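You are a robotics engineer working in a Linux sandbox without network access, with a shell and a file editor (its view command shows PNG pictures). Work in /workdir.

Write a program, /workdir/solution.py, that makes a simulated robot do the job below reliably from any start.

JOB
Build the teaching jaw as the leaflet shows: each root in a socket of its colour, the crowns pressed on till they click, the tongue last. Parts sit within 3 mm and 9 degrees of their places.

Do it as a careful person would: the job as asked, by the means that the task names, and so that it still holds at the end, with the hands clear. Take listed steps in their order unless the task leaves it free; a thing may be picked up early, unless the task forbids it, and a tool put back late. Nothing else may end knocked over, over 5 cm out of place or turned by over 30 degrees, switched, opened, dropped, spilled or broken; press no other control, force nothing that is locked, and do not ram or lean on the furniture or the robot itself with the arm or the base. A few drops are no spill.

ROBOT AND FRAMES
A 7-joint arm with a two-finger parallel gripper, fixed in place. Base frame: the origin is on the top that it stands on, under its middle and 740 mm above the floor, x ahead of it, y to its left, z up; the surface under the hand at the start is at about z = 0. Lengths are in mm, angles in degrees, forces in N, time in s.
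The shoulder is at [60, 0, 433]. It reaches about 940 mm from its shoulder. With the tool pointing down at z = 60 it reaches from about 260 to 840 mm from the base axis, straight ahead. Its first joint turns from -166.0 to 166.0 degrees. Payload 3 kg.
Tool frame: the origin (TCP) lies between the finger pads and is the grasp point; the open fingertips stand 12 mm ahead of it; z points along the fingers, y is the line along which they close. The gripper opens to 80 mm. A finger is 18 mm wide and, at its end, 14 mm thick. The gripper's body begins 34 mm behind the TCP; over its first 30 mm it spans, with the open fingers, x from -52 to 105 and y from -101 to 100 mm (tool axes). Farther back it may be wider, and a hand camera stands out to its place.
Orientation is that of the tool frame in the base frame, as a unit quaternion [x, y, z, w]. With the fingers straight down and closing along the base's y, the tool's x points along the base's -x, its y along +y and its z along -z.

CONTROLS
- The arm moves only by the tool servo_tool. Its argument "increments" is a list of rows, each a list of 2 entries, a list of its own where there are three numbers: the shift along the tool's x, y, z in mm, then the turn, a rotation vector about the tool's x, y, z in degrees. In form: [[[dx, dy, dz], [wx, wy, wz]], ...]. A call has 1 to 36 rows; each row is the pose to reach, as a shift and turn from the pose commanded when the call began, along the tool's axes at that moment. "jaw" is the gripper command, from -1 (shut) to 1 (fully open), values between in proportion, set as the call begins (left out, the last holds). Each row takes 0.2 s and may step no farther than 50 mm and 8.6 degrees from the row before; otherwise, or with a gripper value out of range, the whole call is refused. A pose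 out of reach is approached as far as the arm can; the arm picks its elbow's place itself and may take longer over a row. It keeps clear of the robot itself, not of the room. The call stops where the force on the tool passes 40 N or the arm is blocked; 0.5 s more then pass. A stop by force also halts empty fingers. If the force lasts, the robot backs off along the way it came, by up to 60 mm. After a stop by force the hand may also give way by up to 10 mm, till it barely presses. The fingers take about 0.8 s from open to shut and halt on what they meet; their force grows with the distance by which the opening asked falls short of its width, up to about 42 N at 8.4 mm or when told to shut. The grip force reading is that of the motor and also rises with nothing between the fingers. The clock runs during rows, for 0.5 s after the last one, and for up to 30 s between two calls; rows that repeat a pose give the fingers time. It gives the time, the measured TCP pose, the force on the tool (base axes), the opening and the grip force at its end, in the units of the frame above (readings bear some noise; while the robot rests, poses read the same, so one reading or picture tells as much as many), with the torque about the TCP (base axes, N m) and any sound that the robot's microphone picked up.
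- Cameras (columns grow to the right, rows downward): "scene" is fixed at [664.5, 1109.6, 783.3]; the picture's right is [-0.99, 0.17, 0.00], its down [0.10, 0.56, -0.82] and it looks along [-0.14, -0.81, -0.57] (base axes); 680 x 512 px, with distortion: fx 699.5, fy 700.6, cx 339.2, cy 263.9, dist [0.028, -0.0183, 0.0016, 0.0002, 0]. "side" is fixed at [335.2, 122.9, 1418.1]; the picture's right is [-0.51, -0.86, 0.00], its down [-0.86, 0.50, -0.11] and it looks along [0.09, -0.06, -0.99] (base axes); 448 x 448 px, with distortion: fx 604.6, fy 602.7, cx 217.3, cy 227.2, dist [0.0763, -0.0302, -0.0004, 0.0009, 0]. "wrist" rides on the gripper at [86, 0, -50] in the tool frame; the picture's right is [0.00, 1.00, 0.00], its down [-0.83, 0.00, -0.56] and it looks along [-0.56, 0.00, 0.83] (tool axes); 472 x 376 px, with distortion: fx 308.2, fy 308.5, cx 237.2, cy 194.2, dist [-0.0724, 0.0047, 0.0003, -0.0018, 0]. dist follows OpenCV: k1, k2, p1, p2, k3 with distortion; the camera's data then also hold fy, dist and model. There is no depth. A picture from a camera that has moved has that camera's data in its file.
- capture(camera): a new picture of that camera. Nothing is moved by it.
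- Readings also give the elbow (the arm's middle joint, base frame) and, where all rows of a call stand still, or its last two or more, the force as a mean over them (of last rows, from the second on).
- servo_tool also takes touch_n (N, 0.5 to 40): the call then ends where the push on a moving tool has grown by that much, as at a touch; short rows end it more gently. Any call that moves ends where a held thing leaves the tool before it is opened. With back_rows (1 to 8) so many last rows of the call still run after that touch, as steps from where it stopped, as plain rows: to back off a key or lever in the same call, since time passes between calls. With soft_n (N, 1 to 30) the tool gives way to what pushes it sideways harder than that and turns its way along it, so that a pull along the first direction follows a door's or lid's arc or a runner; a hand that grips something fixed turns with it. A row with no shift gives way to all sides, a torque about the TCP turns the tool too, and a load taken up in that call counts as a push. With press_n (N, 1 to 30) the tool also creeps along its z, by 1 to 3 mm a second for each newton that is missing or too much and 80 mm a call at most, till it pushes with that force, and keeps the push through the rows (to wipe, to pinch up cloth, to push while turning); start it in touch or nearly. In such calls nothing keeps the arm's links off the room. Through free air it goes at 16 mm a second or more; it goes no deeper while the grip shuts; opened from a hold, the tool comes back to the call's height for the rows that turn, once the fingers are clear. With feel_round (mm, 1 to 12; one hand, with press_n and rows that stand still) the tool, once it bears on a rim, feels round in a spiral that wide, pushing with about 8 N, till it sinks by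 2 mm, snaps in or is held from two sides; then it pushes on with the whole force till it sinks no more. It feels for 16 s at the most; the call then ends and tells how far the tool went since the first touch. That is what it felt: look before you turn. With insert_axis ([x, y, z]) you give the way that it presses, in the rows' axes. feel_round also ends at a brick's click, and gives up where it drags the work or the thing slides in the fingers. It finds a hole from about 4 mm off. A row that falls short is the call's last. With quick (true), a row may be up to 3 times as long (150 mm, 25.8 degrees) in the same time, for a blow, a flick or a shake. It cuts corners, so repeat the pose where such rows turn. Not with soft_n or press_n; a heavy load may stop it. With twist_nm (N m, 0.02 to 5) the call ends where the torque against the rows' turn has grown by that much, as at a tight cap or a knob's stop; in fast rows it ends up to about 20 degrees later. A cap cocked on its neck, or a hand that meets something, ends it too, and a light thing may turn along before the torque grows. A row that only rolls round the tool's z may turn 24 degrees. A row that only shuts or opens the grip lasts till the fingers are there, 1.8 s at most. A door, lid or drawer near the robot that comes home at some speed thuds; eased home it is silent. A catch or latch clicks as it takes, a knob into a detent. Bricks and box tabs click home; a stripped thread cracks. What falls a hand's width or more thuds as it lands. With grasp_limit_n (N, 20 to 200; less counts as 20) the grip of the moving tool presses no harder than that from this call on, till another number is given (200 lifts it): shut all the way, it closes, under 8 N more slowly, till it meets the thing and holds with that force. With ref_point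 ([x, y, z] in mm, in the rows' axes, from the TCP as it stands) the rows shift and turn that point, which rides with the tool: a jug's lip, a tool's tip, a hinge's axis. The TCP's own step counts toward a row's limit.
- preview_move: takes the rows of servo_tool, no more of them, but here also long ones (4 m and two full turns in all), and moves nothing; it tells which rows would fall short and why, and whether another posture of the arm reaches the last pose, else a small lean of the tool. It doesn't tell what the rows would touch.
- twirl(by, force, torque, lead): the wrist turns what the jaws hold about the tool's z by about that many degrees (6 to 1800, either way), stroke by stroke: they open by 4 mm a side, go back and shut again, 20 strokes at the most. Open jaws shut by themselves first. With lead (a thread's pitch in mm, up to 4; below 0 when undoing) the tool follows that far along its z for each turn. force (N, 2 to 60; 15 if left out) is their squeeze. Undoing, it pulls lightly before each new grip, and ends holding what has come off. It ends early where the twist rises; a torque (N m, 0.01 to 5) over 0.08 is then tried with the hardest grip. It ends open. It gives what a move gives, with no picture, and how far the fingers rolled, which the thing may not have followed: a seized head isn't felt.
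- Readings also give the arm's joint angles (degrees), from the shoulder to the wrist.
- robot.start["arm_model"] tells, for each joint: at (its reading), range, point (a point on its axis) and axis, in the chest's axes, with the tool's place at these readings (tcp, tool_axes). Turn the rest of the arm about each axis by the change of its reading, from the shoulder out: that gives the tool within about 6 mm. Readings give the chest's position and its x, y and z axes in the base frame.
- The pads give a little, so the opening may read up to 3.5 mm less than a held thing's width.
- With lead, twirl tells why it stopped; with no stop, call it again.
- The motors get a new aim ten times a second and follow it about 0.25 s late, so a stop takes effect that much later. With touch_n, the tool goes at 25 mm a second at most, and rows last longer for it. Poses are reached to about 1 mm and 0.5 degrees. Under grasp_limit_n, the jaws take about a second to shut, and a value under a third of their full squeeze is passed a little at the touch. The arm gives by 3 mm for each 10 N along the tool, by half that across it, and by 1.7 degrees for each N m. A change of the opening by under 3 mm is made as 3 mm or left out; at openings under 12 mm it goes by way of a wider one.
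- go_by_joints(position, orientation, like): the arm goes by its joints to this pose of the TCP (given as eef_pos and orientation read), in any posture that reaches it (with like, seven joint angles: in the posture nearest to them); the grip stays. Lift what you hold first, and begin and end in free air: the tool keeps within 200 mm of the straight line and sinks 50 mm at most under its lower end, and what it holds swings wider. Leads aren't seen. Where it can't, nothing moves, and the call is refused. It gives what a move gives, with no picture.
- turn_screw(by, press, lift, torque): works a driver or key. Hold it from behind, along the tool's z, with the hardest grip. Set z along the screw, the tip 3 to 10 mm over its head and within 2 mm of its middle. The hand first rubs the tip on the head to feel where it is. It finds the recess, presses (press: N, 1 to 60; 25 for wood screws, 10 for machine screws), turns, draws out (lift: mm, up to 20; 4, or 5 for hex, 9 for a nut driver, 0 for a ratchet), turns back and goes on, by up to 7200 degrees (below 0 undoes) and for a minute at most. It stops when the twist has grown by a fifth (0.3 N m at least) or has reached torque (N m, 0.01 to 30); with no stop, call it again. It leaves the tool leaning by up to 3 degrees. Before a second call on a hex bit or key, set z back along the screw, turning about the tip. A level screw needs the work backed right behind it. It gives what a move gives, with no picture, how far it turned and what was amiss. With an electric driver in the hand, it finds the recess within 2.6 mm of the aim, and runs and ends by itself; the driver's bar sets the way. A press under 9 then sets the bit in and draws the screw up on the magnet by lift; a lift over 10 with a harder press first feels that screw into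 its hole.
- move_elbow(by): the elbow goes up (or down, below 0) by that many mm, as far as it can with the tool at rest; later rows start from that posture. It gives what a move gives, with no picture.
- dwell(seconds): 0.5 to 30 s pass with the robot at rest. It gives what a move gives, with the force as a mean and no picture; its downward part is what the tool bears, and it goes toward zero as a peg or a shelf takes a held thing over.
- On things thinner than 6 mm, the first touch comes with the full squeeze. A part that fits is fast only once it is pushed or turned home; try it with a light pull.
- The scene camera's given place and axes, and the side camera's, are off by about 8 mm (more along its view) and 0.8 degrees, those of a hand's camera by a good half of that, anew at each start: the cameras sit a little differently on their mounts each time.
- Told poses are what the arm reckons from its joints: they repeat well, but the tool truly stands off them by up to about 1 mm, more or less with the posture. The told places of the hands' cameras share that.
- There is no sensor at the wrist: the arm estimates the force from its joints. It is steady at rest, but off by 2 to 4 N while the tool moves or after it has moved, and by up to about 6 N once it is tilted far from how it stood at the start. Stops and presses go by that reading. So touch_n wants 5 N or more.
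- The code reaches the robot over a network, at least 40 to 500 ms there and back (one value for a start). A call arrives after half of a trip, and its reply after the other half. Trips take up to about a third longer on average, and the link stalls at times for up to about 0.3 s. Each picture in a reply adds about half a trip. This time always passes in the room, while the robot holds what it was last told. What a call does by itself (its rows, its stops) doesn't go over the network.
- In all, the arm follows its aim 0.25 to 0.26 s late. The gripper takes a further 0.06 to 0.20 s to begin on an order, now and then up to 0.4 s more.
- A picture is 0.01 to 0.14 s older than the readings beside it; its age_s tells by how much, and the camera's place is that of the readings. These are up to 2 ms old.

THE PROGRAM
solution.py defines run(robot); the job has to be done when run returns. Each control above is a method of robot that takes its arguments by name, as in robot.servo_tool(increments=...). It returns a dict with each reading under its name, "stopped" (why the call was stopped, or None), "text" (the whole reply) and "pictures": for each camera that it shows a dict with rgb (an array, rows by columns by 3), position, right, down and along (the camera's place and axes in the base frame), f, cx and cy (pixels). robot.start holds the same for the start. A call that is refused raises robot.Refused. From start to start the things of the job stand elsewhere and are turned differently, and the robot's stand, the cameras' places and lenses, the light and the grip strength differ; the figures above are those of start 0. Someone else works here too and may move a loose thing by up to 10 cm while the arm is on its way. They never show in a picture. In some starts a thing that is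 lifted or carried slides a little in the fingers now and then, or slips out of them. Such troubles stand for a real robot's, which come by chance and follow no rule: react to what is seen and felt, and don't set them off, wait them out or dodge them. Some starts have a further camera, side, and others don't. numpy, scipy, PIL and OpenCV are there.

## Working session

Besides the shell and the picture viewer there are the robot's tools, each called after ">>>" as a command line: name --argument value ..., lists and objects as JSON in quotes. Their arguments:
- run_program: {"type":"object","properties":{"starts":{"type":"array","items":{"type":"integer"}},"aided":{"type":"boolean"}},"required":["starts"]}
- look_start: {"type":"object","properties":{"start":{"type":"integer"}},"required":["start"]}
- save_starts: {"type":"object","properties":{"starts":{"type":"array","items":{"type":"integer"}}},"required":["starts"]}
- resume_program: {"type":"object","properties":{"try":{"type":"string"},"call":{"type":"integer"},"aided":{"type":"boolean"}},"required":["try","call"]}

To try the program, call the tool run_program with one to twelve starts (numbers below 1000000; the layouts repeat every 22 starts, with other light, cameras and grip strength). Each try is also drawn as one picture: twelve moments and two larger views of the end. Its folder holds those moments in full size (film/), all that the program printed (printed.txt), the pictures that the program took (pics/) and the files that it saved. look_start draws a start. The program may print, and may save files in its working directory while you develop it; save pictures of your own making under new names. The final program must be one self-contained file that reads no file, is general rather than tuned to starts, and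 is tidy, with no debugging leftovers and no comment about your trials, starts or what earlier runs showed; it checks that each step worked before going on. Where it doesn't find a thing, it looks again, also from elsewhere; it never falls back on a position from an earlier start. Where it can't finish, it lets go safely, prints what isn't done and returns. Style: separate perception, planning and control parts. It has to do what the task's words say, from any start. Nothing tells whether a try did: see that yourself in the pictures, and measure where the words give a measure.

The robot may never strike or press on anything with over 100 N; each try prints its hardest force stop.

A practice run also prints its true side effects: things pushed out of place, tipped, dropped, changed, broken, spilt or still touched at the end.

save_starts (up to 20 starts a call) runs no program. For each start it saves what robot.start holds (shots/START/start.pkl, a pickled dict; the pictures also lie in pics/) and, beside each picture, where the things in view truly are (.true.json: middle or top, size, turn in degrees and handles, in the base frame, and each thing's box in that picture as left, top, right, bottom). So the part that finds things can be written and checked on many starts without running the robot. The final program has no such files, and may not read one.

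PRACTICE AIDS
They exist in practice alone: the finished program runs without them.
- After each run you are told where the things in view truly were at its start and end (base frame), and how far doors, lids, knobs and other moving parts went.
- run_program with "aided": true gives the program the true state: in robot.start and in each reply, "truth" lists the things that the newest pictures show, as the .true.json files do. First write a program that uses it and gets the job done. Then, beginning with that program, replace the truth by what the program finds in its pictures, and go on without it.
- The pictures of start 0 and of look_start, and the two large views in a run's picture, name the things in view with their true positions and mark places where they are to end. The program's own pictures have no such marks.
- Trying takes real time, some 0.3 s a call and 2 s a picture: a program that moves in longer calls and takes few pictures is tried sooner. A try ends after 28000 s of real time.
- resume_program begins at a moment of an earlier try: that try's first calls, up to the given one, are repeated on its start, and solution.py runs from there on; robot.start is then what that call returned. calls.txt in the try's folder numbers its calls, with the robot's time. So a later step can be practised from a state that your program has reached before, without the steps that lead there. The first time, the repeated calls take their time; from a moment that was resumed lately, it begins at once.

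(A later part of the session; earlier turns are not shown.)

```bash
cd /workdir && cat src/24_scene.py src/30_kin.py src/31_plan.py
```

```text
# ======================================================================================
# Perception: what is known of the table, and of the part in the fingers
# ======================================================================================

class Scene:
    def __init__(self):
        self.stand = Thing(STAND, np.eye(4))
        self.jaw = self.table = None
        self.jaw_support = 0.0
        self.fixtures = []
        self.sightings = []
        self.suspects = []
        self.filled = set()

    def seat(self, kind, number):
        return self.jaw.pose @ kind.seats[number]

    def open_seats(self, kind):
        return [number for number in range(len(kind.seats)) if (kind, number) not in self.filled]

    def failures(self, part):
        """How often work on such a part at that spot has come to nothing."""
        return sum(other.shape is part.shape and np.linalg.norm(other.middle - part.middle) < 15
                   for other in self.suspects)

    def worth(self, found):
        return found.score * 0.6 ** self.failures(found.thing)

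    @property
    def believed(self):
        """The fits that best account for the parts still to be fitted, one at most for each sighting."""
        needed = [kind for kind in KINDS for _ in self.open_seats(kind)]
        worths = np.zeros((len(self.sightings), len(needed)))
        for row, rivals in zip(worths, self.sightings):
            for kind, found in rivals.items():
                row[[kind is other for other in needed]] = self.worth(found)
        return [self.sightings[row][needed[column]] for row, column in zip(*linear_sum_assignment(-worths))
                if worths[row, column] > 0]

    def nearest(self, part):
        """The believed fit of such a part at about that spot, or None."""
        away = {found: np.linalg.norm(found.thing.middle - part.middle)
                for found in self.believed if found.thing.shape is part.shape}
        return min((found for found in away if away[found] < 25), key=away.get, default=None)

    def lacks(self, kind):
        """Whether a part of this kind is missing or in doubt."""
        sure = [found for found in self.believed if found.thing.shape is kind and self.worth(found) > FAINT]
        return len(sure) < len(self.open_seats(kind))

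    def seated(self, but=None):
        return [Thing(kind, self.seat(kind, number)) for kind, number in self.filled - {but}]

    @property
    def standing(self):
        return [self.stand, *filter(None, [self.jaw]), *self.fixtures, *self.seated()]

    @property
    def parts(self):
        return [found.thing for found in self.believed]

    @property
    def things(self):
        return self.standing + self.parts

    def things_but(self, thing):
        return [other for other in self.things if other is not thing]

    @property
    def wanted(self):
        return [kind for kind in KINDS if self.open_seats(kind)]

    def expect(self, part):
        self.sightings.append({part.shape: Fit(part, 1, 1, 100)})

    def forget(self, part):
        self.sightings = [rivals for rivals in self.sightings
                          if not any(overlap(found.thing, part) for found in rivals.values())]

    def find_jaw(self, views, calibrate=False):
        """Finds the jaw, where it was or anywhere else in the views; tells whether it did."""
        def fitted(jaw, calibrate=False):
            seated = [Thing(kind, jaw.pose @ kind.seats[number]) for kind, number in self.filled]
            return fit_jaw(jaw, views, [self.stand, *self.fixtures, *seated, *self.parts], calibrate)

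        fits = [fitted(guess) for guess in (self.jaw, spot_jaw(views)) if guess]
        best = fits and fitted(max(fits, key=lambda found: found.score).thing, calibrate)
        if not best or best.score < FAINT:
            return False
        self.jaw, self.jaw_support = best.thing, best.support
        return True

    def sight_jaw(self, view, held):
        """The jaw's pose as one view shows it, which takes up small errors of the arm; None if it seems moved."""
        found = fit_jaw(self.jaw, [view], self.things_but(self.jaw) + [held], slack=(4, 4, 0.01, 0.01, 0.01, 1))
        below = place(inverse(self.jaw.pose), held.middle)
        shift = np.linalg.norm(place(found.thing.pose, below) - held.middle)
        print("   jaw", f"{found.support:.2f}/{self.jaw_support:.2f} n{found.count} shift {shift:.1f}")  # DEV
        if found.count < 40:
            return self.jaw.pose
        return found.thing.pose if shift < 2.5 and found.support > 0.7 * self.jaw_support else None

    def seating(self, kind, number, views):
        """The part that shows at a seat, or None, and whether it is home.

        The implant looks much like its socket, so it is told by whether its own outline or the socket's rim shows.
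        """
        seat = self.seat(kind, number)
        others = [self.jaw, *self.fixtures, *self.seated((kind, number))]
        fits = [fit(Thing(kind, seat @ flat(0, 0, rise, 0)), views, [2, 1.5, 1], (0.7, 0.7, 3, 2, 2, 2), others)
                for rise in (0, 5, 10, 15, 20)]
        best = max(fits, key=lambda found: found.score * (1.2 if found is fits[0] else 1))
        proud = best.thing.pose[2, 3] - seat[2, 3]
        print("   seating", kind.name, number, f"{best.support:.2f} {best.paint:.2f} n{best.count} proud {proud:.1f}", turn_of(inverse(seat) @ best.thing.pose).round(1))  # DEV
        if kind is IMPLANT:
            shows = best.support > fit(Thing(IMPLANT_RIM, self.jaw.pose), views, [1, 0.8], FIXED, others).support
        else:
            shows = best.support * best.paint ** (1 / 3) > 0.63 * self.jaw_support
        return (best.thing, abs(proud) < 2.2) if shows else (None, False)

    def find_fixtures(self, views):
        self.table, self.fixtures = Table(views), []
        for shape in (LEAFLET, TRAY, TRAY, GLOVE_BOX, JAR):
            self.fixtures += filter(None, [find_fixture(shape, views, self.standing, self.table)])

    def find_all_parts(self, views):
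        corners = place(self.jaw.pose, block([-560, 560], [-400, 400], [0]))[:, :2]
        self.sightings = find_parts(views, self.standing, self.table, corners.min(0), corners.max(0), self.wanted)

    def unmoved(self, views, centre, reach):
        """Whether the jaw and the trays about a spot stand as they did."""
        for thing in around(centre, [self.jaw] + [thing for thing in self.fixtures if thing.shape is TRAY], reach):
            again = fit(thing, views, [2, 1.5, 1], others=self.things_but(thing))
            print("   unmoved", thing.shape.name, f"{again.support:.2f} n{again.count}", np.round(difference(again.thing.pose, thing.pose), 1))  # DEV
            if again.count > 150 and (again.support < 0.2 or difference(again.thing.pose, thing.pose)[0] > 5):
                return False
        return True

    def update(self, views, centre, reach):
        """Takes in close views of a square of the table."""
        def in_sight(part):
            return (np.abs(part.middle - centre)[:2].max() < reach
                    and len(nearest_views(views, part.middle, self.standing)) > 1)

        stale = [rivals for rivals in self.sightings if any(in_sight(found.thing) for found in rivals.values())]
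        expected = [found.thing for rivals in stale for found in rivals.values() if found.thing.shape in self.wanted]
        self.sightings = [rivals for rivals in self.sightings if rivals not in stale]
        self.sightings += find_parts(views, self.things, self.table, centre[:2] - reach, centre[:2] + reach,
                                     self.wanted, expected)


def held_in(view, part, doubt):
    """How a part that was taken like this sits in the fingers; it may have slid, and in doubt also swung."""
    closing = view.tool[:3, 1]
    across = unit(np.cross(closing, UP))
    axes = np.c_[across, closing, np.cross(across, closing)]

    def best(starts, slack):
        return max((fit(start, [view], [2.5, 1.5, 1, 0.7], slack, axes=axes) for start in starts),
                   key=lambda found: found.score)

    def moved(part, slide, turn):
        grip = pose(view.tool[:3, 3])
        return Thing(part.shape, grip @ pose(-slide * UP, turn) @ inverse(grip) @ part.pose)

    side = part.pose[:3, np.abs(closing @ part.pose[:3, :2]).argmax()]
    squaring = np.degrees(np.cross(side, closing) * np.sign(side @ closing))
    starts = [part] + [moved(part, 0, share * squaring) for share in (0.5, 1) if np.linalg.norm(squaring) > 4]
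    snug, loose = (0.4, 0.4, 1, 1, 0.7, 1.5), (0.6, 0.4, 2, 1.5, 2, 2)
    found = best(starts, snug)
    tell = lambda f: f"{f.score:.2f} {((f.thing.pose - part.pose)[:3, 3] @ axes).round(1)} {(turn_of(f.thing.pose @ inverse(part.pose)) @ axes).round(1)}"  # DEV
    print("   hold", tell(found))  # DEV
    if doubt or found.score < DIM:
        slid = best([moved(found.thing, slide, pitch * closing) for slide in range(-3, 22, 3)
                     for pitch in ((-6, 0, 6) if doubt else (0,))], loose if doubt else snug)
        print("   loose", tell(slid))  # DEV
        if slid.score > max(0.17, 1.1 * found.score):
            found = slid
    return found.thing if found.score > FAINT else part


# ======================================================================================
# Planning: kinematics
# ======================================================================================

class Kinematics:
    """Forward and inverse kinematics from the robot's own description, for batches of postures."""

    def __init__(self, start):
        model = start["arm_model"]
        chest = np.eye(4)
        chest[:3, :3] = np.transpose(start["chest axes"])
        chest[:3, 3] = start["chest position"]
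        self.home = np.array(model["at"], float)
        self.low, self.high = np.transpose(model["range"])
        self.points = place(chest, model["point"])
        self.axes = unit(np.array(model["axis"]) @ chest[:3, :3].T)
        self.tool = np.eye(4)
        self.tool[:3, :3] = Rotation.from_matrix(chest[:3, :3] @ np.transpose(model["tool_axes"])).as_matrix()
        self.tool[:3, 3] = place(chest, model["tcp"])
        self.shoulder = self.points[1]
        self.length = np.linalg.norm(np.diff(self.points[[1, 3, 5]], axis=0), axis=1).sum()
        self.wrist = place(inverse(self.tool), self.points[5])
        self.cross = np.array([np.cross(np.eye(3), axis) for axis in self.axes])

    def forward(self, q):
        """Tool poses, joint points and joint axes for postures q (n x 7)."""
        angle = np.radians(np.atleast_2d(q) - self.home)
        R, t = np.tile(np.eye(3), (len(angle), 1, 1)), np.zeros((len(angle), 3))
        points, axes = [], []
        for a, point, axis, K in zip(angle.T[:, :, None, None], self.points, self.axes, self.cross):
            points.append(R @ point + t)
            axes.append(R @ axis)
            R = R @ (np.eye(3) + np.sin(a) * K + (1 - np.cos(a)) * (K @ K))
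            t = points[-1] - R @ point
        T = np.tile(np.eye(4), (len(angle), 1, 1))
        T[:, :3, :3], T[:, :3, 3] = R @ self.tool[:3, :3], R @ self.tool[:3, 3] + t
        return T, np.stack(points, 1), np.stack(axes, 1)

    def spare(self, tools):
        """By how much the arm is longer than it must be for these tool poses; the wrist circles the tool's axis."""
        x, y, z = np.einsum("ni,nij->jn", self.shoulder - tools[:, :3, 3], tools[:, :3, :3])
        return self.length - np.hypot(np.hypot(x, y) - np.hypot(*self.wrist[:2]), z - self.wrist[2])

    def solve(self, targets, seeds, rounds=45):
        """Postures near the seeds that reach the targets, and which of them do."""
        low, high = self.low + 2, self.high - 2
        q = np.clip(seeds, low, high)
        for k in range(rounds + 1):
            T, points, axes = self.forward(q)
            turn = Rotation.from_matrix(targets[:, :3, :3] @ T[:, :3, :3].transpose(0, 2, 1)).as_rotvec()
            error = np.c_[targets[:, :3, 3] - T[:, :3, 3], 200 * turn]
            size = np.linalg.norm(error, axis=1)
            if k == rounds or size.max() < 0.05:
                break
            J = np.concatenate([np.cross(axes, T[:, None, :3, 3] - points), 200 * axes], 2)
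            freedom = np.clip(np.minimum(q - low, high - q) / 12, 0.02, 1)[:, :, None]
            damping = (20 + 6 * size)[:, None, None] * np.eye(6)
            step = (freedom * J) @ np.linalg.solve(J.transpose(0, 2, 1) @ (freedom * J) + damping, error[..., None])
            step = np.degrees(step[..., 0])
            q = np.clip(q + step / np.maximum(1, np.abs(step).max(1, keepdims=True) / 15), low, high)
        return q, size < 0.6

    def postures(self, targets):
        """Several postures for each target (n x m x 7), elbow up or swung aside, and which are valid."""
        targets = np.asarray(targets)
        offset = targets[:, :3, 3] - self.shoulder
        azimuth = np.degrees(np.arctan2(offset[:, 1], offset[:, 0]))
        heading = np.degrees(np.arctan2(targets[:, 0, 1], targets[:, 1, 1]))
        stretch = np.clip((np.hypot(offset[:, 0], offset[:, 1]) - 300) / 500, 0, 1)
        middle = (self.low[6] + self.high[6]) / 2
        seeds = []
        for swing, twist in ((0, 0), (35, 0), (-35, 0), (0, 70), (0, -70)):
            roll = middle + wrap(azimuth + heading + twist - middle)
            seeds.append(np.c_[azimuth - swing * 0.7, 15 + 45 * stretch, swing + 0 * roll, 155 - 85 * stretch,
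                               twist + 0 * roll, 15 + 35 * stretch, roll])
        seeds = np.stack(seeds, 1)
        q, valid = self.solve(np.repeat(targets, seeds.shape[1], 0), seeds.reshape(-1, 7))
        return q.reshape(seeds.shape), valid.reshape(seeds.shape[:2])

    def strain(self, q):
        """How awkward postures are: near a joint's end, or with the elbow or forearm twisted."""
        room = np.minimum(q - self.low, self.high - q)
        return (np.clip(1 - room / 15, 0, 1) ** 2).sum(-1) + (np.abs(q[..., 2]) + 0.7 * np.abs(q[..., 4])) / 100



# ======================================================================================
# Planning: room, routes and viewpoints
# ======================================================================================

TRANSIT_ROOM = 18
SIDESTEPS = np.array([place(flat(0, 0, 0, heading), step) for heading in range(0, 360, 60)
                      for step in ((60, 0, 25), (130, 0, 110))])


def downward(position, heading, lean=0.0):
    """Tool pose with the fingers down; the camera looks along the heading, and a lean tips the fingers that way."""
    return flat(*position, heading) @ pose(turn=(0, 180 - lean, 0))


def aimed(target, heading, pitch, distance):
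    """Tool pose whose camera looks at the target from that distance, by pitch off the vertical."""
    return downward(target, heading, pitch - CAMERA_PITCH) @ pose(
        -CAMERA_MOUNT[:3, 3] - distance * CAMERA_MOUNT[:3, 2])


def carried(tools, balls):
    """The balls of the hand in the base frame, for each tool pose."""
    centres = balls[..., :3] @ tools[..., :3, :3].swapaxes(-1, -2) + tools[..., None, :3, 3]
    return np.concatenate([centres, np.broadcast_to(balls[..., 3:], centres[..., :1].shape)], -1)


def room(balls, things, far=30):
    """Each ball's clearance from the table and the things; beyond far it isn't told."""
    centres, radii = balls[..., :3], balls[..., 3]
    gaps = np.minimum(centres[..., 2] - 1, radii + far)
    for thing in things:
        local = place(inverse(thing.pose), centres)
        near = (np.abs(local - thing.shape.middle) - thing.shape.half).max(-1) < gaps
        if near.any():
            along = local[near] @ FACETS.T
            gaps[near] = np.min([gaps[near]] + [(along - bounds).max(1) for bounds in thing.shape.bounds], 0)
    return gaps - radii


class Planner:
    def __init__(self, kinematics):
        self.kinematics = kinematics
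        self.failed = []

    def failures_at(self, tool):
        """How often something has gone wrong with the tool at about this pose."""
        return sum(np.less(difference(tool, other), (12, 12)).all() for other in self.failed)

    def links(self, q):
        """The forearm and wrist as balls, for each posture."""
        _, points, axes = self.kinematics.forward(q)
        elbow, wrist = points[:, 3], points[:, 5]
        centres = [elbow + share * (wrist - elbow) for share in (0, 0.3, 0.55, 0.8)]
        centres += [wrist + side * axes[:, 5] for side in (-60, 0, 60)]
        return np.dstack([np.stack(centres, 1), np.tile([80, 70, 70, 75, 62, 62, 62], (len(elbow), 1))])

    def reach(self, tools, things, near):
        """For each tool pose, its best posture and that posture's cost, infinite where there is none."""
        q, valid = self.kinematics.postures(tools)
        valid[valid] = room(self.links(q[valid]), things).min(1, initial=99) > 8
        cost = np.where(valid, self.kinematics.strain(q) + np.abs(q - near).max(2) / 250, np.inf)
        return q[np.arange(len(q)), cost.argmin(1)], cost.min(1)

    def waypoints(self, start, goal):
        """Postures above and beside the start and the goal, above the way between them, and tall ones."""
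        seeds = np.repeat(start + np.array([[0], [0.5], [1]]) * (goal - start), 3, 0)
        tools = self.kinematics.forward(seeds)[0]
        outward = tools[:, :2, 3] - self.kinematics.shoulder[:2]
        rise = np.tile([50, 120, 220], 3)
        radius = np.linalg.norm(outward, axis=1)
        tools[:, :2, 3] += unit(outward) * np.clip(radius.clip(380, 700) - radius, -rise / 2, rise / 2)[:, None]
        tools[:, 2, 3] += rise
        ends = np.repeat([start, goal], len(SIDESTEPS), 0)
        beside = self.kinematics.forward(ends)[0]
        beside[:, :3, 3] += np.tile(SIDESTEPS, (2, 1))
        q, valid = self.kinematics.solve(np.vstack([tools, beside]), np.vstack([seeds, ends]))
        facing = np.degrees(np.arctan2(outward[:, 1], outward[:, 0]))
        tall = [(facing[k], -8, 0, 138, 0, 50, seeds[k, 6]) for k in (0, 3, 6)]
        return np.vstack([q[valid], tall])

    def viewpoints(self, tools, spots, count, views, things, occluders, camera, start, hand):
        """Yields (tool, posture) for the candidates that add the most new sight of the spots, best first."""
        def sight(cameras):
            rays = (spots - cameras[:, None, :3, 3])
            local = rays @ cameras[:, :3, :3]
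            pixels = (local @ camera.K.T)[..., :2] / local[..., 2:].clip(1)
            framed = ((pixels > 25) & (pixels < (camera.size[0] - 25, FINGER_ROW))).all(2) & (local[..., 2] > 1)
            for k in np.flatnonzero(framed.any(1)):
                framed[k, framed[k]] = ~hidden(cameras[k, :3, 3], spots[framed[k]], occluders)
            return unit(rays), framed * np.minimum(1, sharp / np.linalg.norm(rays, axis=2)) ** 1.5

        tools = tools[room(carried(tools, hand), things).min(1) > TRANSIT_ROOM]
        if not len(tools):
            return
        q, cost = self.reach(tools, things, start)
        tools, q = tools[np.isfinite(cost)], q[np.isfinite(cost)]
        if not len(tools):
            return
        sharp = 1.2 * (tools @ CAMERA_MOUNT)[:, 2, 3].min()
        directions, worth = sight(np.array([*(tools @ CAMERA_MOUNT), *(view.pose for view in views)]))
        chosen = list(range(len(tools), len(worth)))
        for _ in range(count):
            alike = np.exp((np.einsum("csk,psk->cps", directions[:len(tools)], directions[chosen]) - 1) / 0.25)
            gain = (worth[:len(tools)] / (0.5 + ((0.15 + alike) * worth[chosen]).sum(1)) ** 2).sum(1)
            gain /= 1 + 0.5 * self.kinematics.strain(q) + np.abs(q - start).max(1) / 400
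            gain[[k for k in chosen if k < len(tools)]] = 0
            if gain.max() <= 0:
                return
            chosen.append(gain.argmax())
            start = q[chosen[-1]]
            yield tools[chosen[-1]], start


class Roadmap:
    """Postures between which the arm may swing: the start, the goal, waypoints and where it has lately been."""
    START, GOAL = 0, 1

    def __init__(self, planner, start, goal, trail, hand, things):
        self.planner, self.hand, self.things = planner, hand, things
        vias = np.vstack([planner.waypoints(start, goal), *trail])
        self.stops = np.vstack([start, goal, vias[self.survey(vias)[0] > 8]])
        self.costs = np.abs(self.stops[:, None] - self.stops).sum(2) + 60
        self.strays = {}

    def survey(self, q):
        """The arm's clearance and the tool's position at each posture."""
        tools = self.planner.kinematics.forward(q)[0]
        balls = np.hstack([carried(tools, self.hand), self.planner.links(q)])
        return room(balls, self.things).min(1), tools[:, :3, 3]

    def stray(self, a, b):
        """How far a leg strays from the straight line; infinite if it isn't free."""
        if (a, b) not in self.strays:
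            change = self.stops[b] - self.stops[a]
            share = np.linspace(0, 1, int(np.abs(change).max() / 2) + 6)[:, None]
            gaps, path = self.survey(self.stops[a] + share * change)
            gone, left = (np.linalg.norm(path - end, axis=1) for end in path[[0, -1]])
            needed = np.minimum(gaps[0] - 1 + 0.15 * gone, gaps[-1] - 1 + 0.15 * left).clip(max=TRANSIT_ROOM)
            free = (gaps >= needed).all() and min(path[0, 2], path[-1, 2]) - path[:, 2].min() < 40
            stray = np.linalg.norm(path - path[0] - share * (path[-1] - path[0]), axis=1).max()
            self.strays[a, b] = self.strays[b, a] = stray if free else np.inf
        return self.strays[a, b]

    def straight(self, a, b):
        """Whether a leg is so short that a straight move does as well."""
        return self.stray(a, b) < 8 and np.abs(self.stops[b] - self.stops[a]).max() < 35

    def close(self, a, b):
        self.costs[a, b] = self.costs[b, a] = np.inf

    def after(self, here):
        """The next stop on the shortest free way to the goal, or None."""
        while (toward := dijkstra(self.costs, indices=self.GOAL, return_predecessors=True)[1])[here] >= 0:
            stop = here
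            while stop != self.GOAL and self.stray(stop, toward[stop]) < 180:
                stop = toward[stop]
            if stop == self.GOAL:
                return toward[here]
            self.close(stop, toward[stop])
        return None
```

```bash
cd /workdir && cat src/32_grasp.py src/40_arm.py
```

```text
# ======================================================================================
# Planning: grasps, and transfers of a part to its seat or to a spot for a better grasp
# ======================================================================================

CARRY_HEIGHT = 88
GRIP_PLAY, TIGHT_PLAY = 9, 5.5
LEANS = np.array([10, *range(20, 71, 5), 80, 90, 105, 120, 127, 135, 143, 150, 165, 180])
# Ways out of a site, once the hand has risen clear of the part: straight up, or slanting to get from under something.
EXITS = [UP] + [place(flat(0, 0, 0, heading), unit(np.array([1, 0, 0.7]))) for heading in range(0, 360, 45)]


@dataclass(eq=False)
class Grasp:
    """The tool's pose in the part's frame, the width between the pads, and by how much more they open."""
    pose: np.ndarray
    width: float
    play: float

    @property
    def lean(self):
        return 180 - tilt_of(self.pose)


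@dataclass(eq=False)
class Site:
    """Where a grasp takes or leaves a part, and how the arm gets there: from the hover by way of the entry."""
    grasp: Grasp
    rest: np.ndarray
    cost: float = 0.0
    seat: int = None
    entry: np.ndarray = None
    hover: np.ndarray = None
    posture: np.ndarray = None

    @property
    def tool(self):
        return self.rest @ self.grasp.pose

    def way_out(self, tool):
        """The entry and the hover for a tool pose that has been corrected a little."""
        return [shifted(tool, (stop - self.tool)[:3, 3]) for stop in (self.entry, self.hover)]


def cheapest(sites):
    return sorted((site for site in sites if site.cost < np.inf), key=lambda site: site.cost)


@functools.lru_cache(100)
def grasps_along(kind, heading, roll):
    """Poses, widths and costs of the grasps that close along one direction and meet the kind well inside the pads."""
    frame = flat(0, 0, kind.grip, heading) @ pose(turn=(roll, 0, 0))
    cells = block(np.arange(-24, 25), [0], np.arange(-28, 23))
    front, back = np.full(len(cells), -np.inf), np.full(len(cells), np.inf)
    for piece in kind.pieces:
        sides = ConvexHull(place(inverse(frame), piece)).equations
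        facing = sides[:, 1] + 1e-9
        crossing = -(cells @ sides[:, :3].T + sides[:, 3]) / facing
        low, high = crossing[:, facing < 0].max(1), crossing[:, facing > 0].min(1)
        front, back = np.where(low < high, [np.maximum(front, high), np.minimum(back, low)], [front, back])
    cells, front, back = (values[front > back] for values in (cells, front, back))
    askew = abs(wrap(heading, 90))
    found = []
    for lean in (0, *LEANS, *-LEANS):
        heights = [-20, -17, -14, -11, -8, -4, 0] if abs(lean) > 110 else [-12, -8, -4, 0, 3, 6, 9]
        shifts = np.unique(block(-np.sign(lean) * np.array([0, 4, 7, 9, 11]), [0], heights), axis=0)
        turned = downward((0, 0, 0), 0, lean)
        inset = ((9, 1, 12) - np.abs((cells - shifts[:, None]) @ turned[:3, :3]))[..., ::2].min(-1)
        (near, far), inner = ((np.where(inset > edge, back, 99).min(1), np.where(inset > edge, front, -99).max(1))
                              for edge in (-1.5, 2.5))
        width = far - near
        slope = width - (inner[1] - inner[0])
        costs = (abs(lean) / 30 + askew / 15 + min(askew / 5, 1) + abs(roll) / 4 + np.abs(shifts).sum(1) / 10
                 + 2 * slope)
        poses = np.tile(turned, (len(shifts), 1, 1))
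        poses[:, :3, 3] = shifts + np.outer(near + far, (0, 0.5, 0))
        good = ((inset > 2.5).sum(1) > 20) & (slope < 1.8) & (width < 80 - GRIP_PLAY)
        found.append((frame @ poses[good], width[good], costs[good]))
    return [np.concatenate(column) for column in zip(*found)]


def closings(part):
    """Groups of closing directions (heading, roll) in the part's frame, each with its play, the soundest first."""
    headings = range(0, 360, 15)
    groups = [[(heading, 0) for heading in headings if abs(wrap(heading, 90)) in askew]
              for askew in ([0], [15], [30, 45])]
    if tilt_of(part.pose) > 5:
        level_heading = round(np.degrees(np.arctan2(part.pose[2, 1], part.pose[2, 0])))
        groups[0] += [(level_heading, 0), (level_heading + 180, 0)]
    rolled = [list(itertools.product(headings, (-roll, roll))) for roll in (10, 20, 30)]
    fine = [list(itertools.product(range(0, 360, 5), (-roll, roll))) for roll in (6, 16)]
    tight = [sum(groups, []), *rolled, *fine]
    return [(group, GRIP_PLAY) for group in groups] + [(group, TIGHT_PLAY) for group in tight]


def lowered(kind, T):
    """The pose moved up or down till the part's lowest corner is on the table."""
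    return shifted(T, -place(T, kind.corners)[:, 2].min() * UP)


def shaved(thing, by):
    """The thing with its faces set back, so that the hand may pass it with less than the usual margin."""
    shape = copy.copy(thing.shape)
    shape.bounds = shape.bounds - by
    return Thing(shape, thing.pose)


class Transfers:
    """Plans how to move one part: a source and a target site with the same grasp."""

    def __init__(self, planner, scene, part, start, without=None, leeway=0):
        self.planner, self.scene, self.part, self.kind, self.start = planner, scene, part, part.shape, start
        self.things = [shaved(thing, leeway) if thing.shape in BYSTANDERS else thing
                       for thing in scene.things if thing not in (part, without)]
        self.closings = closings(part)
        self.upside_down = tilt_of(part.pose) > 135
        self.taken = {}

    def hardship(self, paths, openings, things):
        """The cost of little room and a stretched arm along each path of tool poses; infinite where it can't be."""
        spare = self.planner.kinematics.spare(paths[:, 0])
        costs = np.where((spare > 4) & (paths[:, 0, 2, 2] < -0.3), np.exp(-np.abs(spare) / 12), np.inf)
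        possible = np.flatnonzero(costs < np.inf)
        for batch in np.array_split(possible, len(possible) // 200 + 1) if len(possible) else ():
            hands = np.array([hand_balls(round(opening)) for opening in openings[batch]])
            gaps = room(carried(paths[batch], hands[:, None]), things, 12).min(1)
            margin = np.minimum(gaps[:, :FINGER_BALLS].min(1) - 0.3, gaps[:, FINGER_BALLS:].min(1) / 2.5 - 1)
            costs[batch] += np.where(margin > 0, 0.5 / (0.4 + np.abs(margin)), np.inf)
        return costs

    def roomy(self, sites, path, things):
        if sites:
            openings = np.array([site.grasp.width + site.grasp.play for site in sites])
            for site, cost in zip(sites, self.hardship(np.array([path(site) for site in sites]), openings, things)):
                site.cost += cost
        return cheapest(sites)

    def leaving(self, site, direction):
        """A copy of the site with its way out in that direction."""
        balls = carried(site.tool, hand_balls(round(site.grasp.width)))
        lowest = min((balls[:, 2] - balls[:, 3]).min(), place(site.rest, self.kind.corners)[:, 2].min())
        entry = shifted(site.tool, 30 * UP)
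        hover = shifted(entry, direction * max(0, CARRY_HEIGHT - 30 - lowest) / direction[2])
        return replace(site, entry=entry, hover=hover, cost=site.cost + 2 * (direction is not UP))

    def reachable(self, sites):
        kinematics = self.planner.kinematics
        low, costs = self.planner.reach(np.array([site.tool for site in sites]), self.things, self.start)
        high, valid = kinematics.solve(np.array([site.hover for site in sites]), low)
        valid &= room(self.planner.links(high), self.things).min(1) > 8
        for site, cost, posture in zip(sites, np.where(valid, costs + kinematics.strain(high), np.inf), high):
            site.cost, site.posture = site.cost + cost + 4 * self.planner.failures_at(site.tool), posture
        return cheapest(sites)

    def accessible(self, sites, things, limit, exits):
        """The cheapest of the sites from which the hand gets out, and which the arm reaches all the way."""
        def path(site):
            return [shifted(start, share * (end - start)[:3, 3]) for share in (0.2, 0.45, 0.7, 1)
                    for start, end in ((site.tool, site.entry), (site.entry, site.hover))]

        chosen = []
        for first in range(0, min(len(sites), 3000), 50):
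            options = [self.roomy([self.leaving(site, direction) for site in sites[first:first + 50]], path, things)
                       for direction in exits]
            batch = list({(site.grasp, id(site.rest)): site for site in cheapest(sum(options, []))[::-1]}.values())
            chosen += self.reachable(batch) if batch else []
            if len(chosen) >= limit:
                break
        return cheapest(chosen)[:limit]

    def sources(self, group, exits):
        things = self.things + [self.part]
        if group not in self.taken:
            sites, (directions, play) = [], self.closings[group]
            for direction in directions:
                poses, widths, costs = grasps_along(self.kind, *direction)
                costs = costs + self.hardship((self.part.pose @ poses)[:, None], widths + play, things)
                sites += [Site(Grasp(poses[k], widths[k], play), self.part.pose, costs[k] + 2 * (play < GRIP_PLAY))
                          for k in np.flatnonzero(costs < np.inf)]
            self.taken[group] = cheapest(site for site in sites if not self.upside_down or self.lying(site.grasp))
        if (group, len(exits)) not in self.taken:
            self.taken[group, len(exits)] = self.accessible(self.taken[group], things, 150, exits)
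        return self.taken[group, len(exits)]

    def target(self, sites):
        """The best of these target sites, or None."""
        found = self.accessible(self.roomy(sites, lambda site: [site.tool], self.things), self.things, 10, EXITS[:1])
        return found[0] if found else None

    def best(self, targets_of, groups, count):
        """The cheapest pair of a source and a target, from the first group of closings that has one, or None."""
        for group, exits in itertools.product(range(groups), (EXITS[:1], EXITS[1:])):
            sources = {source.grasp: source for source in self.sources(group, exits)[:count]}
            if target := self.target([replace(target, cost=target.cost + source.cost)
                                      for source in sources.values() for target in targets_of(source.grasp)]):
                return sources[target.grasp], target
        return None

    def seats(self, grasp):
        """A root may be let go a little above its socket's floor; what is pressed on needs a straight grasp."""
        if not self.kind.rooted and grasp.lean > 14:
            return []
        return [Site(grasp, self.scene.seat(self.kind, seat) @ flat(0, 0, rise, yaw), rise / 4, seat)
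                for seat in self.scene.open_seats(self.kind) for yaw in ((0,) if self.kind.keyed else (0, 180))
                for rise in ((0, 6, 12, 15) if self.kind.rooted else (0,))]

    def clearance(self, spots, things):
        """How much room the part would have at these spots; none near the table's edge or the ends of the reach."""
        radius = np.linalg.norm(spots - self.planner.kinematics.shoulder * (1, 1, 0), axis=1)
        clear = np.min([depth(spots + 8 * UP, thing) for thing in things], 0) - self.kind.radius
        return clear * ((radius > 340) & (radius < 660) & (self.scene.table.margin(spots) > 80))

    def open_places(self):
        """Places in the open with their costs, the nearest first."""
        spots = level(0, 25).reshape(-1, 3)
        clear, away = self.clearance(spots, self.things), np.linalg.norm(spots - self.part.middle, axis=1)
        rating = np.where((clear > 15) & (away > 50), clear.clip(max=80) - away / 8, -np.inf)
        chosen = []
        while len(chosen) < 4 and rating.max() > -np.inf:
            chosen.append(spots[rating.argmax()])
            rating[np.linalg.norm(spots - chosen[-1], axis=1) < 70] = -np.inf
        return [(flat(*spot, yaw), rank / 4) for rank, spot in enumerate(chosen) for yaw in range(0, 360, 60)]

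    def wall_places(self):
        """Places along the trays' sides with their costs; the x axis of each points at its tray."""
        sides = [(0, TRAY.half[0], along) for along in (-70, -35, 0, 35, 70)] + [(90, TRAY.half[1], 0)]
        places = []
        for tray in (thing for thing in self.things if thing.shape is TRAY):
            poses = np.array([tray.pose @ flat(0, 0, 0, yaw + half_turn) @ pose((-half - 1.5, along, 0))
                              for yaw, half, along in sides for half_turn in (0, 180)])
            clear = self.clearance(poses[:, :3, 3], [thing for thing in self.things if thing is not tray])
            places += [(T, 30 / gap) for T, gap in zip(poses, clear) if gap > 20]
        return places

    def on_table(self, grasp, attitude, places, fall):
        """Sites with the part in this attitude. Where the hand would meet the table, the part may fall so far."""
        attitude = lowered(self.kind, attitude)
        tool = attitude @ grasp.pose
        balls = carried(tool, hand_balls(round(grasp.width + grasp.play)))
        heights = balls[:, 2] - balls[:, 3]
        rise = max(0, 1.5 - heights[:FINGER_BALLS].min(), 4 - heights[FINGER_BALLS:].min())
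        if tool[2, 2] > -0.3 or rise > fall:
            return []
        return [Site(grasp, shifted(T @ attitude, rise * UP), cost + rise) for T, cost in places]

    def standing(self, grasp, fall=0):
        """Sites that stand the part up; a broad one may be let go at a tilt, and rights itself."""
        tilts = (0,) if self.kind.rooted or grasp.lean < 50 else (0, 15, -15, 30, -30)
        return [replace(site, cost=site.cost + abs(tilt) / 8) for tilt in tilts
                for site in self.on_table(grasp, pose(turn=tilt * grasp.pose[:3, 1]), self.open_places, fall)]

    def dropping(self, grasp):
        return self.standing(grasp, 14)

    def lying(self, grasp):
        """Sites that lay the part on its side. A crown would roll on, so its cusps are put against a tray."""
        sites = []
        for tilt in (90, -90):
            attitude = pose(turn=tilt * unit(grasp.pose[:3, 1] * (1, 1, 0)))
            attitude = flat(0, 0, 0, -np.degrees(np.arctan2(attitude[1, 2], attitude[0, 2]))) @ attitude
            if self.kind in MOUTHS:
                sites += self.on_table(grasp, attitude @ pose(-2 * self.kind.half[2] * UP), self.wall_places, 6)
            else:
                sites += self.on_table(grasp, attitude @ pose(-self.kind.middle), self.open_places, 6)
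        return sites

    def direct(self):
        return self.best(self.seats, 5 if self.kind.rooted else 1, 150)

    def aside(self):
        return self.best(self.standing, len(self.closings), 60)

    def plan(self):
        """Straight to the seat, unless that is much more awkward than standing the part up in the open first.

        A part that is upside down is first laid on its side.
        """
        if self.upside_down:
            return self.best(self.lying, len(self.closings), 60)
        direct = self.direct()
        if direct and direct[1].cost < 7:
            return direct
        staged = self.aside()
        if staged and direct:
            there = stood(Thing(self.kind, staged[1].rest), [])
            onward = Transfers(self.planner, self.scene, there, self.start, self.part).direct()
            risk = 2 * self.kind.radius / self.kind.half[0] - 3
            return staged if onward and staged[1].cost + onward[1].cost + risk < direct[1].cost else direct
        if staged or direct or tilt_of(self.part.pose) < 10:
            return staged or direct
        return self.best(self.dropping if self.kind in MOUTHS else self.lying, len(self.closings), 60)

    def onward(self, grasp, to_seat):
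        """The best target for a part that is already in the fingers, or None."""
        for targets_of in (self.seats, self.standing, self.lying, self.dropping)[not to_seat:]:
            if target := self.target(targets_of(grasp)):
                return target
        return None

    def cramp(self, way):
        """How awkward the part would lie after sliding this way; infinite if it can't go there."""
        corners = place(self.part.pose, self.kind.corners[::3]) + np.linspace(0.2, 1, 5)[:, None, None] * way
        gaps = np.min([depth(corners, thing).min(1) for thing in self.things], 0)
        spot = self.part.middle + way
        if gaps.min() < 1.5 or self.scene.table.margin(spot) < self.kind.radius + 20:
            return np.inf
        overhead = room(np.array([[*spot[:2], 110, 0]]), self.things, 110)[0]
        radius = np.linalg.norm((spot - self.planner.kinematics.shoulder)[:2])
        return ((110 - overhead) / 15 + max(25 - gaps[-1], 0) / 8 + abs(radius - np.clip(radius, 300, 680)) / 30
                + np.linalg.norm(way) / 60)

    def dragging(self):
        """Sites between which the shut fingertips, bearing on the part, draw it into the open; or None."""
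        corners = place(self.part.pose, self.kind.corners)
        if corners[:, 2].min() > 3:
            return None
        top = corners[corners[:, 2] > corners[:, 2].max() - 2].mean(0)
        sites = []
        for heading, lean, spin in itertools.product(range(0, 360, 15), range(0, 61, 10), range(0, 360, 15)):
            tool = downward(top, heading, lean) @ flat(0, 0, 0, spin)
            tool = tool @ pose((*np.tanh(8 * tool[2, :2]) * (9, 14), -FINGERTIP))
            sites.append(Site(Grasp(inverse(self.part.pose) @ tool, 0, 0), self.part.pose,
                              lean / 20 + 6 * np.abs(tool[2, :2]).min()))
        sources = self.accessible(self.roomy(sites, lambda site: [site.tool], self.things), self.things, 40, EXITS)
        sources = {source.grasp: source for source in sources}
        ways = [place(flat(0, 0, 0, heading), (length, 0, 0)) for heading in range(0, 360, 20) for length in (35, 70)]
        targets = [Site(grasp, shifted(self.part.pose, way), source.cost + cramp)
                   for way, cramp in zip(ways, map(self.cramp, ways)) for grasp, source in sources.items()]
        target = self.target(self.roomy(cheapest(targets), lambda site: [
            between(sources[site.grasp].tool, site.tool, share) for share in (0.15, 0.4, 0.7)], self.things))
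        return target and (sources[target.grasp], target)


# ======================================================================================
# Control
# ======================================================================================

SQUEEZE = 36
GIVE = 0.3  # mm by which the arm gives for each newton along the tool


class Arm:
    def __init__(self, robot):
        self.robot = robot
        self.cameras = {name: Camera(picture) for name, picture in robot.start["pictures"].items()}
        self.clicked = False
        self.read(robot.start)

    def read(self, reply, target=None):
        """Takes in the readings. Rows count from the commanded pose, which lies between target and reading."""
        self.pose = pose(reply["eef_pos"])
        self.pose[:3, :3] = Rotation.from_quat(reply["orientation"]).as_matrix()
        self.joints, self.gap = np.array(reply["joint angles"]), reply["finger_gap"]
        self.force, self.stopped = reply["ft_force"], reply.get("stopped")
        self.struck = "passed its limit" in (self.stopped or "")
        self.clicked |= any(sound in (reply.get("heard") or "") for sound in ("snap", "click"))
        self.commanded = self.pose
        if target is not None and not self.stopped and np.all(np.less(difference(self.pose, target), (2, 1))):
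            self.commanded = between(self.pose, target, 0.6)

    def swing(self, target, posture):
        self.read(self.robot.go_by_joints(position=target[:3, 3].tolist(), like=np.asarray(posture).tolist(),
                                          orientation=Rotation.from_matrix(target[:3, :3]).as_quat().tolist()), target)

    def rows(self, target, speed, hold=1):
        distance, angle = difference(self.commanded, target)
        count = int(min(35 - hold, max(distance / (0.2 * speed), angle / 6)) + 1)
        steps = [inverse(self.commanded) @ between(self.commanded, target, min(1, k / count))
                 for k in range(1, count + hold + 1)]
        return [[step[:3, 3].tolist(), turn_of(step).tolist()] for step in steps]

    def move(self, target, speed=120, hold=1, **options):
        """Goes along a straight line and tells whether it got there."""
        self.read(self.robot.servo_tool(increments=self.rows(target, speed, hold), **options), target)
        return difference(self.pose, target)[0] < 2 and not self.struck

    def feel(self, target, speed=25):
        """Goes slowly along a straight line, as far as nothing resists."""
        return self.move(target, speed, touch_n=12)

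    def stay(self, rows, **options):
        self.read(self.robot.servo_tool(increments=[[[0, 0, 0], [0, 0, 0]]] * rows, **options), self.commanded)

    def open(self, width):
        self.stay(1, jaw=float(np.clip(width / 40 - 1, -1, 1)))

    def open_exactly(self, width):
        """The fingers don't make small changes, so these go by way of a wider opening."""
        if 0.5 < abs(width - self.gap) < 3.5:
            self.open(width + 8)
        self.open(width)

    def shut(self):
        self.stay(2, jaw=-1, grasp_limit_n=SQUEEZE)

    def grip(self, width, narrowest):
        """Shuts the fingers on something of about that width, and tells whether they hold it.

        Where they close at a slant, one of them could wedge against something, so then they go in steps: first
        nearly up to the part, and then so far that they keep hold of it if it turns between them.
        """
        before, opening = self.force, width + 9.5
        while abs(self.pose[2, 1]) > 0.03 and self.gap < opening + 1.5:
            opening -= 8
            self.open(opening)
            if self.struck or self.gap < narrowest or np.linalg.norm(np.subtract(self.force, before)) > 15:
                return False
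        self.shut()
        if self.stopped and not self.struck:
            self.shut()
        return narrowest < self.gap < width + 3 and not self.stopped

    def tighten(self):
        self.stay(1, jaw=-1, grasp_limit_n=200)

    def bearing(self, force):
        """The options that make a call push straight down with that force."""
        return dict(press_n=force, insert_axis=(-self.pose[2, :3]).tolist())

    def ease_off(self):
        if not self.stopped:
            self.commanded = shifted(self.pose, -GIVE * max(self.force[2], 0) * UP)
            self.move(self.pose, 25)

    def press(self, force, rows=5, **options):
        self.stay(rows, **self.bearing(force), **options)
        self.ease_off()

    def wipe(self, way, force):
        """Goes sideways while it pushes down."""
        self.stay(3, **self.bearing(force))
        self.move(shifted(self.commanded, way), 25, **self.bearing(force))
        self.ease_off()

    def press_till_click(self):
        """Presses harder and harder, and tells whether a click has been heard."""
        for force in (18, 24, 30, 30):
            if not self.clicked:
                self.press(force)
        return self.clicked

    def look(self, name="wrist"):
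        picture = self.robot.capture(camera=name)["pictures"][name]
        return View(self.cameras[name], picture, *((self.pose, self.gap) if name == "wrist" else ()))
```

```bash
cd /workdir && sed -n 1,260p src/50_job.py
```

```text
# ======================================================================================
# The job
# ======================================================================================

# Before the table has been seen, the hand keeps high; after that, above anything that a part could be.
UNSEEN = Thing(Shape("unseen things", [(None, block([170, 1300], [-1000, 1100], [0, 270])),
                                       (None, block([-300, 1300], [240, 1100], [0, 270])),
                                       (None, block([-300, 1300], [-1000, -150], [0, 270]))]), np.eye(4))
LOW_THINGS = Thing(Shape("low things", [(None, block([-300, 1300], [-1000, 1100], [0, 60]))]), np.eye(4))


class Setback(Exception):
    """A step didn't go as planned."""


class Job:
    def __init__(self, robot):
        self.arm = Arm(robot)
        self.planner = Planner(Kinematics(robot.start))
        self.scene = Scene()
        self.ceiling = UNSEEN
        self.held = self.as_taken = None
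        self.way_out = []
        self.trail = []
        self.last_seen = None
        self.searched = []
        self.unclicked = set()
        self.doubtful = False

    # ---- getting about

    @property
    def obstacles(self):
        return self.scene.things + [self.ceiling]

    @property
    def in_hand(self):
        """The held part in the base frame; self.held has it in the tool's."""
        return Thing(self.held.shape, self.arm.pose @ self.held.pose)

    def hand(self):
        """The hand, and the part that it holds, as balls."""
        balls = hand_balls(round(self.arm.gap))
        if self.held is None:
            return balls
        corners = place(self.held.pose, self.held.shape.corners[::5])
        return np.vstack([balls, np.c_[corners, np.ones(len(corners))]])

    def check_hold(self):
        if self.held is None:
            return
        if self.arm.stopped:
            self.arm.stay(2)
        if self.arm.gap < self.held.shape.half[:2].min() * 0.6:
            name, self.last_seen = self.held.shape.name, self.in_hand.middle * (1, 1, 0)
            self.held, self.searched = None, []
            raise Setback(f"the {name} slipped out of the fingers")

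    def travel(self, tool, posture):
        """Swings the arm to a pose, around the obstacles; tells whether it got there."""
        arm, here = self.arm, Roadmap.START
        roads = Roadmap(self.planner, arm.joints, posture, self.trail, self.hand(), self.obstacles)
        for _ in range(12):
            if (there := roads.after(here)) is None:
                break
            target = tool if there == Roadmap.GOAL else self.planner.kinematics.forward(roads.stops[there])[0][0]
            try:
                arm.swing(target, roads.stops[there])
            except arm.robot.Refused:
                if not roads.straight(here, there):
                    roads.close(here, there)
                    continue
                arm.move(target, 80)
            self.trail, here = [roads.stops[here], *self.trail[:4]], there
            stopped = arm.stopped or difference(arm.pose, target)[0] > 5
            self.check_hold()
            if stopped:
                print("   STOPPED", stopped)  # DEV
                return False
            if here == Roadmap.GOAL:
                return True
        print("   NO ROUTE", roads.stops[0], posture.round())  # DEV
        return False

    def enter(self, site, tool):
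        """Goes down from a site's hover to the tool pose, as far as nothing resists."""
        entry, hover = self.way_out = site.way_out(tool)
        self.arm.move(hover, 60, 0)
        if np.linalg.norm((hover - entry)[:2, 3]) > 1 and not self.arm.feel(entry):
            return False
        return self.arm.feel(tool) or (not self.arm.struck and self.arm.feel(tool))

    def leave(self):
        """Goes back up the way the hand came down, or else straight up till it is clear of all low things."""
        arm = self.arm
        if self.way_out:
            (entry, hover), self.way_out = self.way_out, []
            if (rise := entry[2, 3] - arm.pose[2, 3]) > 1:
                arm.move(shifted(arm.commanded, rise * UP), 50, 0)
                self.check_hold()
            arm.move(hover, 80)
        else:
            balls = carried(arm.pose, self.hand())
            if (rise := CARRY_HEIGHT - (balls[:, 2] - balls[:, 3]).min()) > 10:
                arm.move(shifted(arm.commanded, rise * UP), 80)
        self.check_hold()

    # ---- looking

    def tour(self, tools, spots, count):
        """Views of the spots from the most telling of these tool poses."""
        stops = list(self.planner.viewpoints(tools, spots, count, [], self.obstacles, self.scene.standing,
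                                             self.arm.cameras["wrist"], self.arm.joints, self.hand()))
        views = []
        while stops:
            tool, posture = stops.pop(np.argmin([np.abs(q - self.arm.joints).max() for _, q in stops]))
            if self.travel(tool, posture):
                views.append(self.arm.look())
                if self.held is not None:
                    views[-1].cover(views[-1].usable, self.in_hand, 0)
        return views

    def overview(self, centre):
        spots = place(centre, block(np.arange(-500, 501, 50), np.arange(-320, 331, 50), [20]))
        spots = spots[(np.linalg.norm(spots[:, :2], axis=1) < 1000) & (depth(spots + 65 * UP, self.scene.stand) > 0)]
        places = place(centre, block(np.arange(-520, 521, 130), np.arange(-390, 391, 130), [305]))
        return self.tour(np.array([downward(at, heading) for at in places for heading in range(0, 360, 45)]), spots, 20)

    def close_views(self, target, spots, distances, count):
        tools = [aimed(target, heading, pitch, distance) for heading in range(0, 360, 30)
                 for pitch in (15, 34, 50, 62) for distance in distances]
        return self.tour(np.array(tools), spots, count)

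    def jaw_views(self, distance=235):
        jaw = self.scene.jaw.pose
        return self.close_views(place(jaw, (0, -10, 40)), place(jaw, [(x, y, 75) for x, y, _ in ARCH]), [distance], 6)

    def find_jaw(self):
        """Finds the jaw anew from close by, and gives the views of it."""
        scene = self.scene
        for distance in (235, 330, 235):
            before, views = scene.jaw.pose, self.jaw_views(distance)
            found = views and scene.find_jaw(views)
            print("   find jaw", found, np.round(difference(before, scene.jaw.pose), 1), f"{scene.jaw_support:.2f}")  # DEV
            if found and (distance < 300 or difference(before, scene.jaw.pose)[0] < 5):
                return views
        raise Setback("the jaw isn't where it was")

    def survey(self):
        """Looks over the whole table. While the jaw is empty, it also serves to calibrate the hand's camera."""
        arm, scene = self.arm, self.scene
        if scene.jaw is None:
            wide = arm.look("scene")
            wide.camera.balance([wide])
            scene.jaw = spot_jaw([wide])
            arm.move(shifted(arm.pose, max(0, 310 - arm.pose[2, 3]) * UP))
        views = self.overview(scene.jaw.pose if scene.jaw else flat(470, 100, 0, 90))
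        if not views:
            raise Setback("the arm finds no way over the table")
        arm.cameras["wrist"].balance(views)
        self.searched = []
        if not scene.find_jaw(views, not scene.filled):
            raise Setback("the jaw isn't to be seen")
        for view in views:
            view.settle()
        scene.find_fixtures(views)
        self.ceiling = LOW_THINGS
        close = self.jaw_views()
        scene.find_jaw(views + close, not scene.filled)
        for view in views + close:
            view.settle()
        scene.find_jaw(close)
        scene.find_fixtures(views)
        scene.find_all_parts(views + close)
        print("survey", [(k.name, len(k.seats) - len(scene.loose(k))) for k in KINDS if scene.lacks(k)], [t.shape.name for t in scene.fixtures], f"{scene.jaw_support:.2f}")  # DEV

    def inspect(self, centre, reach, count):
        """Looks closely at a square of the table."""
        target = np.r_[centre[:2], max(20, centre[2])]
        spots = target + block(*[np.linspace(-reach, reach, 5) * 0.6] * 2, [-10, 15])
        views = self.close_views(target, spots, np.array([1, 1.25, 1.7]) * max(175, 2 * reach), count)
        if not self.scene.unmoved(views, centre, reach + 30):
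            self.survey()
        if views:
            self.scene.update(views, centre, reach + 30)
        return views

    def look_about(self, spot, kinds):
        """Looks about the spot where a part was lost. It may even have dropped into or onto its seat."""
        scene = self.scene
        if depth(spot + 5 * UP, scene.jaw) < 20:
            views = self.find_jaw()
            for kind, seat in [(kind, seat) for kind in kinds for seat in scene.open_seats(kind)]:
                part, home = scene.seating(kind, seat, views)
                if part is not None:
                    self.doubtful |= not home
                    scene.filled.add((kind, seat))
                    self.unclicked |= {kind} & set(CROWN_OF.values())
        self.inspect(spot, 110, 4)
        print("   about", spot.round(), [len(scene.loose(kind)) for kind in kinds])  # DEV

    def search(self, kinds, lost):
        """Looks for missing parts: near where one was lost, on the trays, and then all over the table."""
        scene = self.scene
        tiles = place(scene.jaw.pose, block(np.arange(-480, 481, 160), np.arange(-320, 321, 160), [20]))
        tiles = [tile for tile in tiles if scene.table.margin(tile) > 0 and depth(tile + 65 * UP, scene.stand) > -40]
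        tiles.sort(key=lambda tile: np.linalg.norm(tile - (scene.jaw.middle if lost is None else lost)))
        near = 0 if lost is None else 6
        for centre in tiles[:near] + [thing.middle for thing in scene.fixtures if thing.shape is TRAY] + tiles[near:]:
            if not any(map(scene.lacks, kinds)):
                return
            if all(np.linalg.norm(centre - done) > 30 for done in self.searched):
                self.searched.append(centre)
                self.inspect(centre, 110, 4)
                print("   search", centre.round(), [len(scene.loose(kind)) for kind in kinds])  # DEV

    # ---- taking a part

    def transfers(self, part, without=None, leeway=0):
        return Transfers(self.planner, self.scene, part, self.arm.joints, without, leeway)

    def close_up(self, part):
        """Looks closely at a part, and gives it as it really stands, with the views."""
        views = self.inspect(part.middle, 40, 3)
        found = self.scene.nearest(part)
        if found is None:
            self.last_seen = part.middle
            raise Setback(f"the {part.shape.name} isn't where it was")
        print("   close", f"{found.support:.2f} {found.paint:.2f} n{found.count} ={found.score:.2f}")  # DEV
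        if found.score < DIM and not self.scene.failures(part):
            raise Setback(f"what looks like the {part.shape.name} may be something else")
        return found.thing, views

    def make_room(self, part):
        """Puts aside a neighbour that leaves no way to take the part."""
        neighbours = [other for other in around(part.middle, self.scene.parts, 90) if other is not part]
        for other in sorted(neighbours, key=lambda other: np.linalg.norm(other.middle - part.middle))[:3]:
            if self.transfers(part, other).plan():
                other, views = self.close_up(other)
                if plan := self.transfers(other).aside():
                    return self.carry(other, views, *plan)
        raise Setback(f"there is no way to take the {part.shape.name}")

    def drag(self, part, source, target):
        """Draws a part into the open with the tips of the shut fingers."""
        arm, way = self.arm, (target.rest - source.rest)[:3, 3]
        print("DRAG", part.shape.name, part.middle.round(), way.round(), tell_site(source, target))  # DEV
        self.planner.failed.append(source.tool)
        self.scene.suspects.append(part)
        arm.shut()
        if not self.travel(source.hover, source.posture):
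            raise Setback(f"the arm finds no way to the {part.shape.name}")
        self.last_seen = part.middle + way / 2
        if self.enter(source, shifted(source.tool, 4 * UP)):
            arm.feel(shifted(source.tool, -6 * UP), 6)
            arm.wipe(way, 8)
            self.way_out = target.way_out(arm.pose) if not arm.stopped else self.way_out
        self.leave()
```

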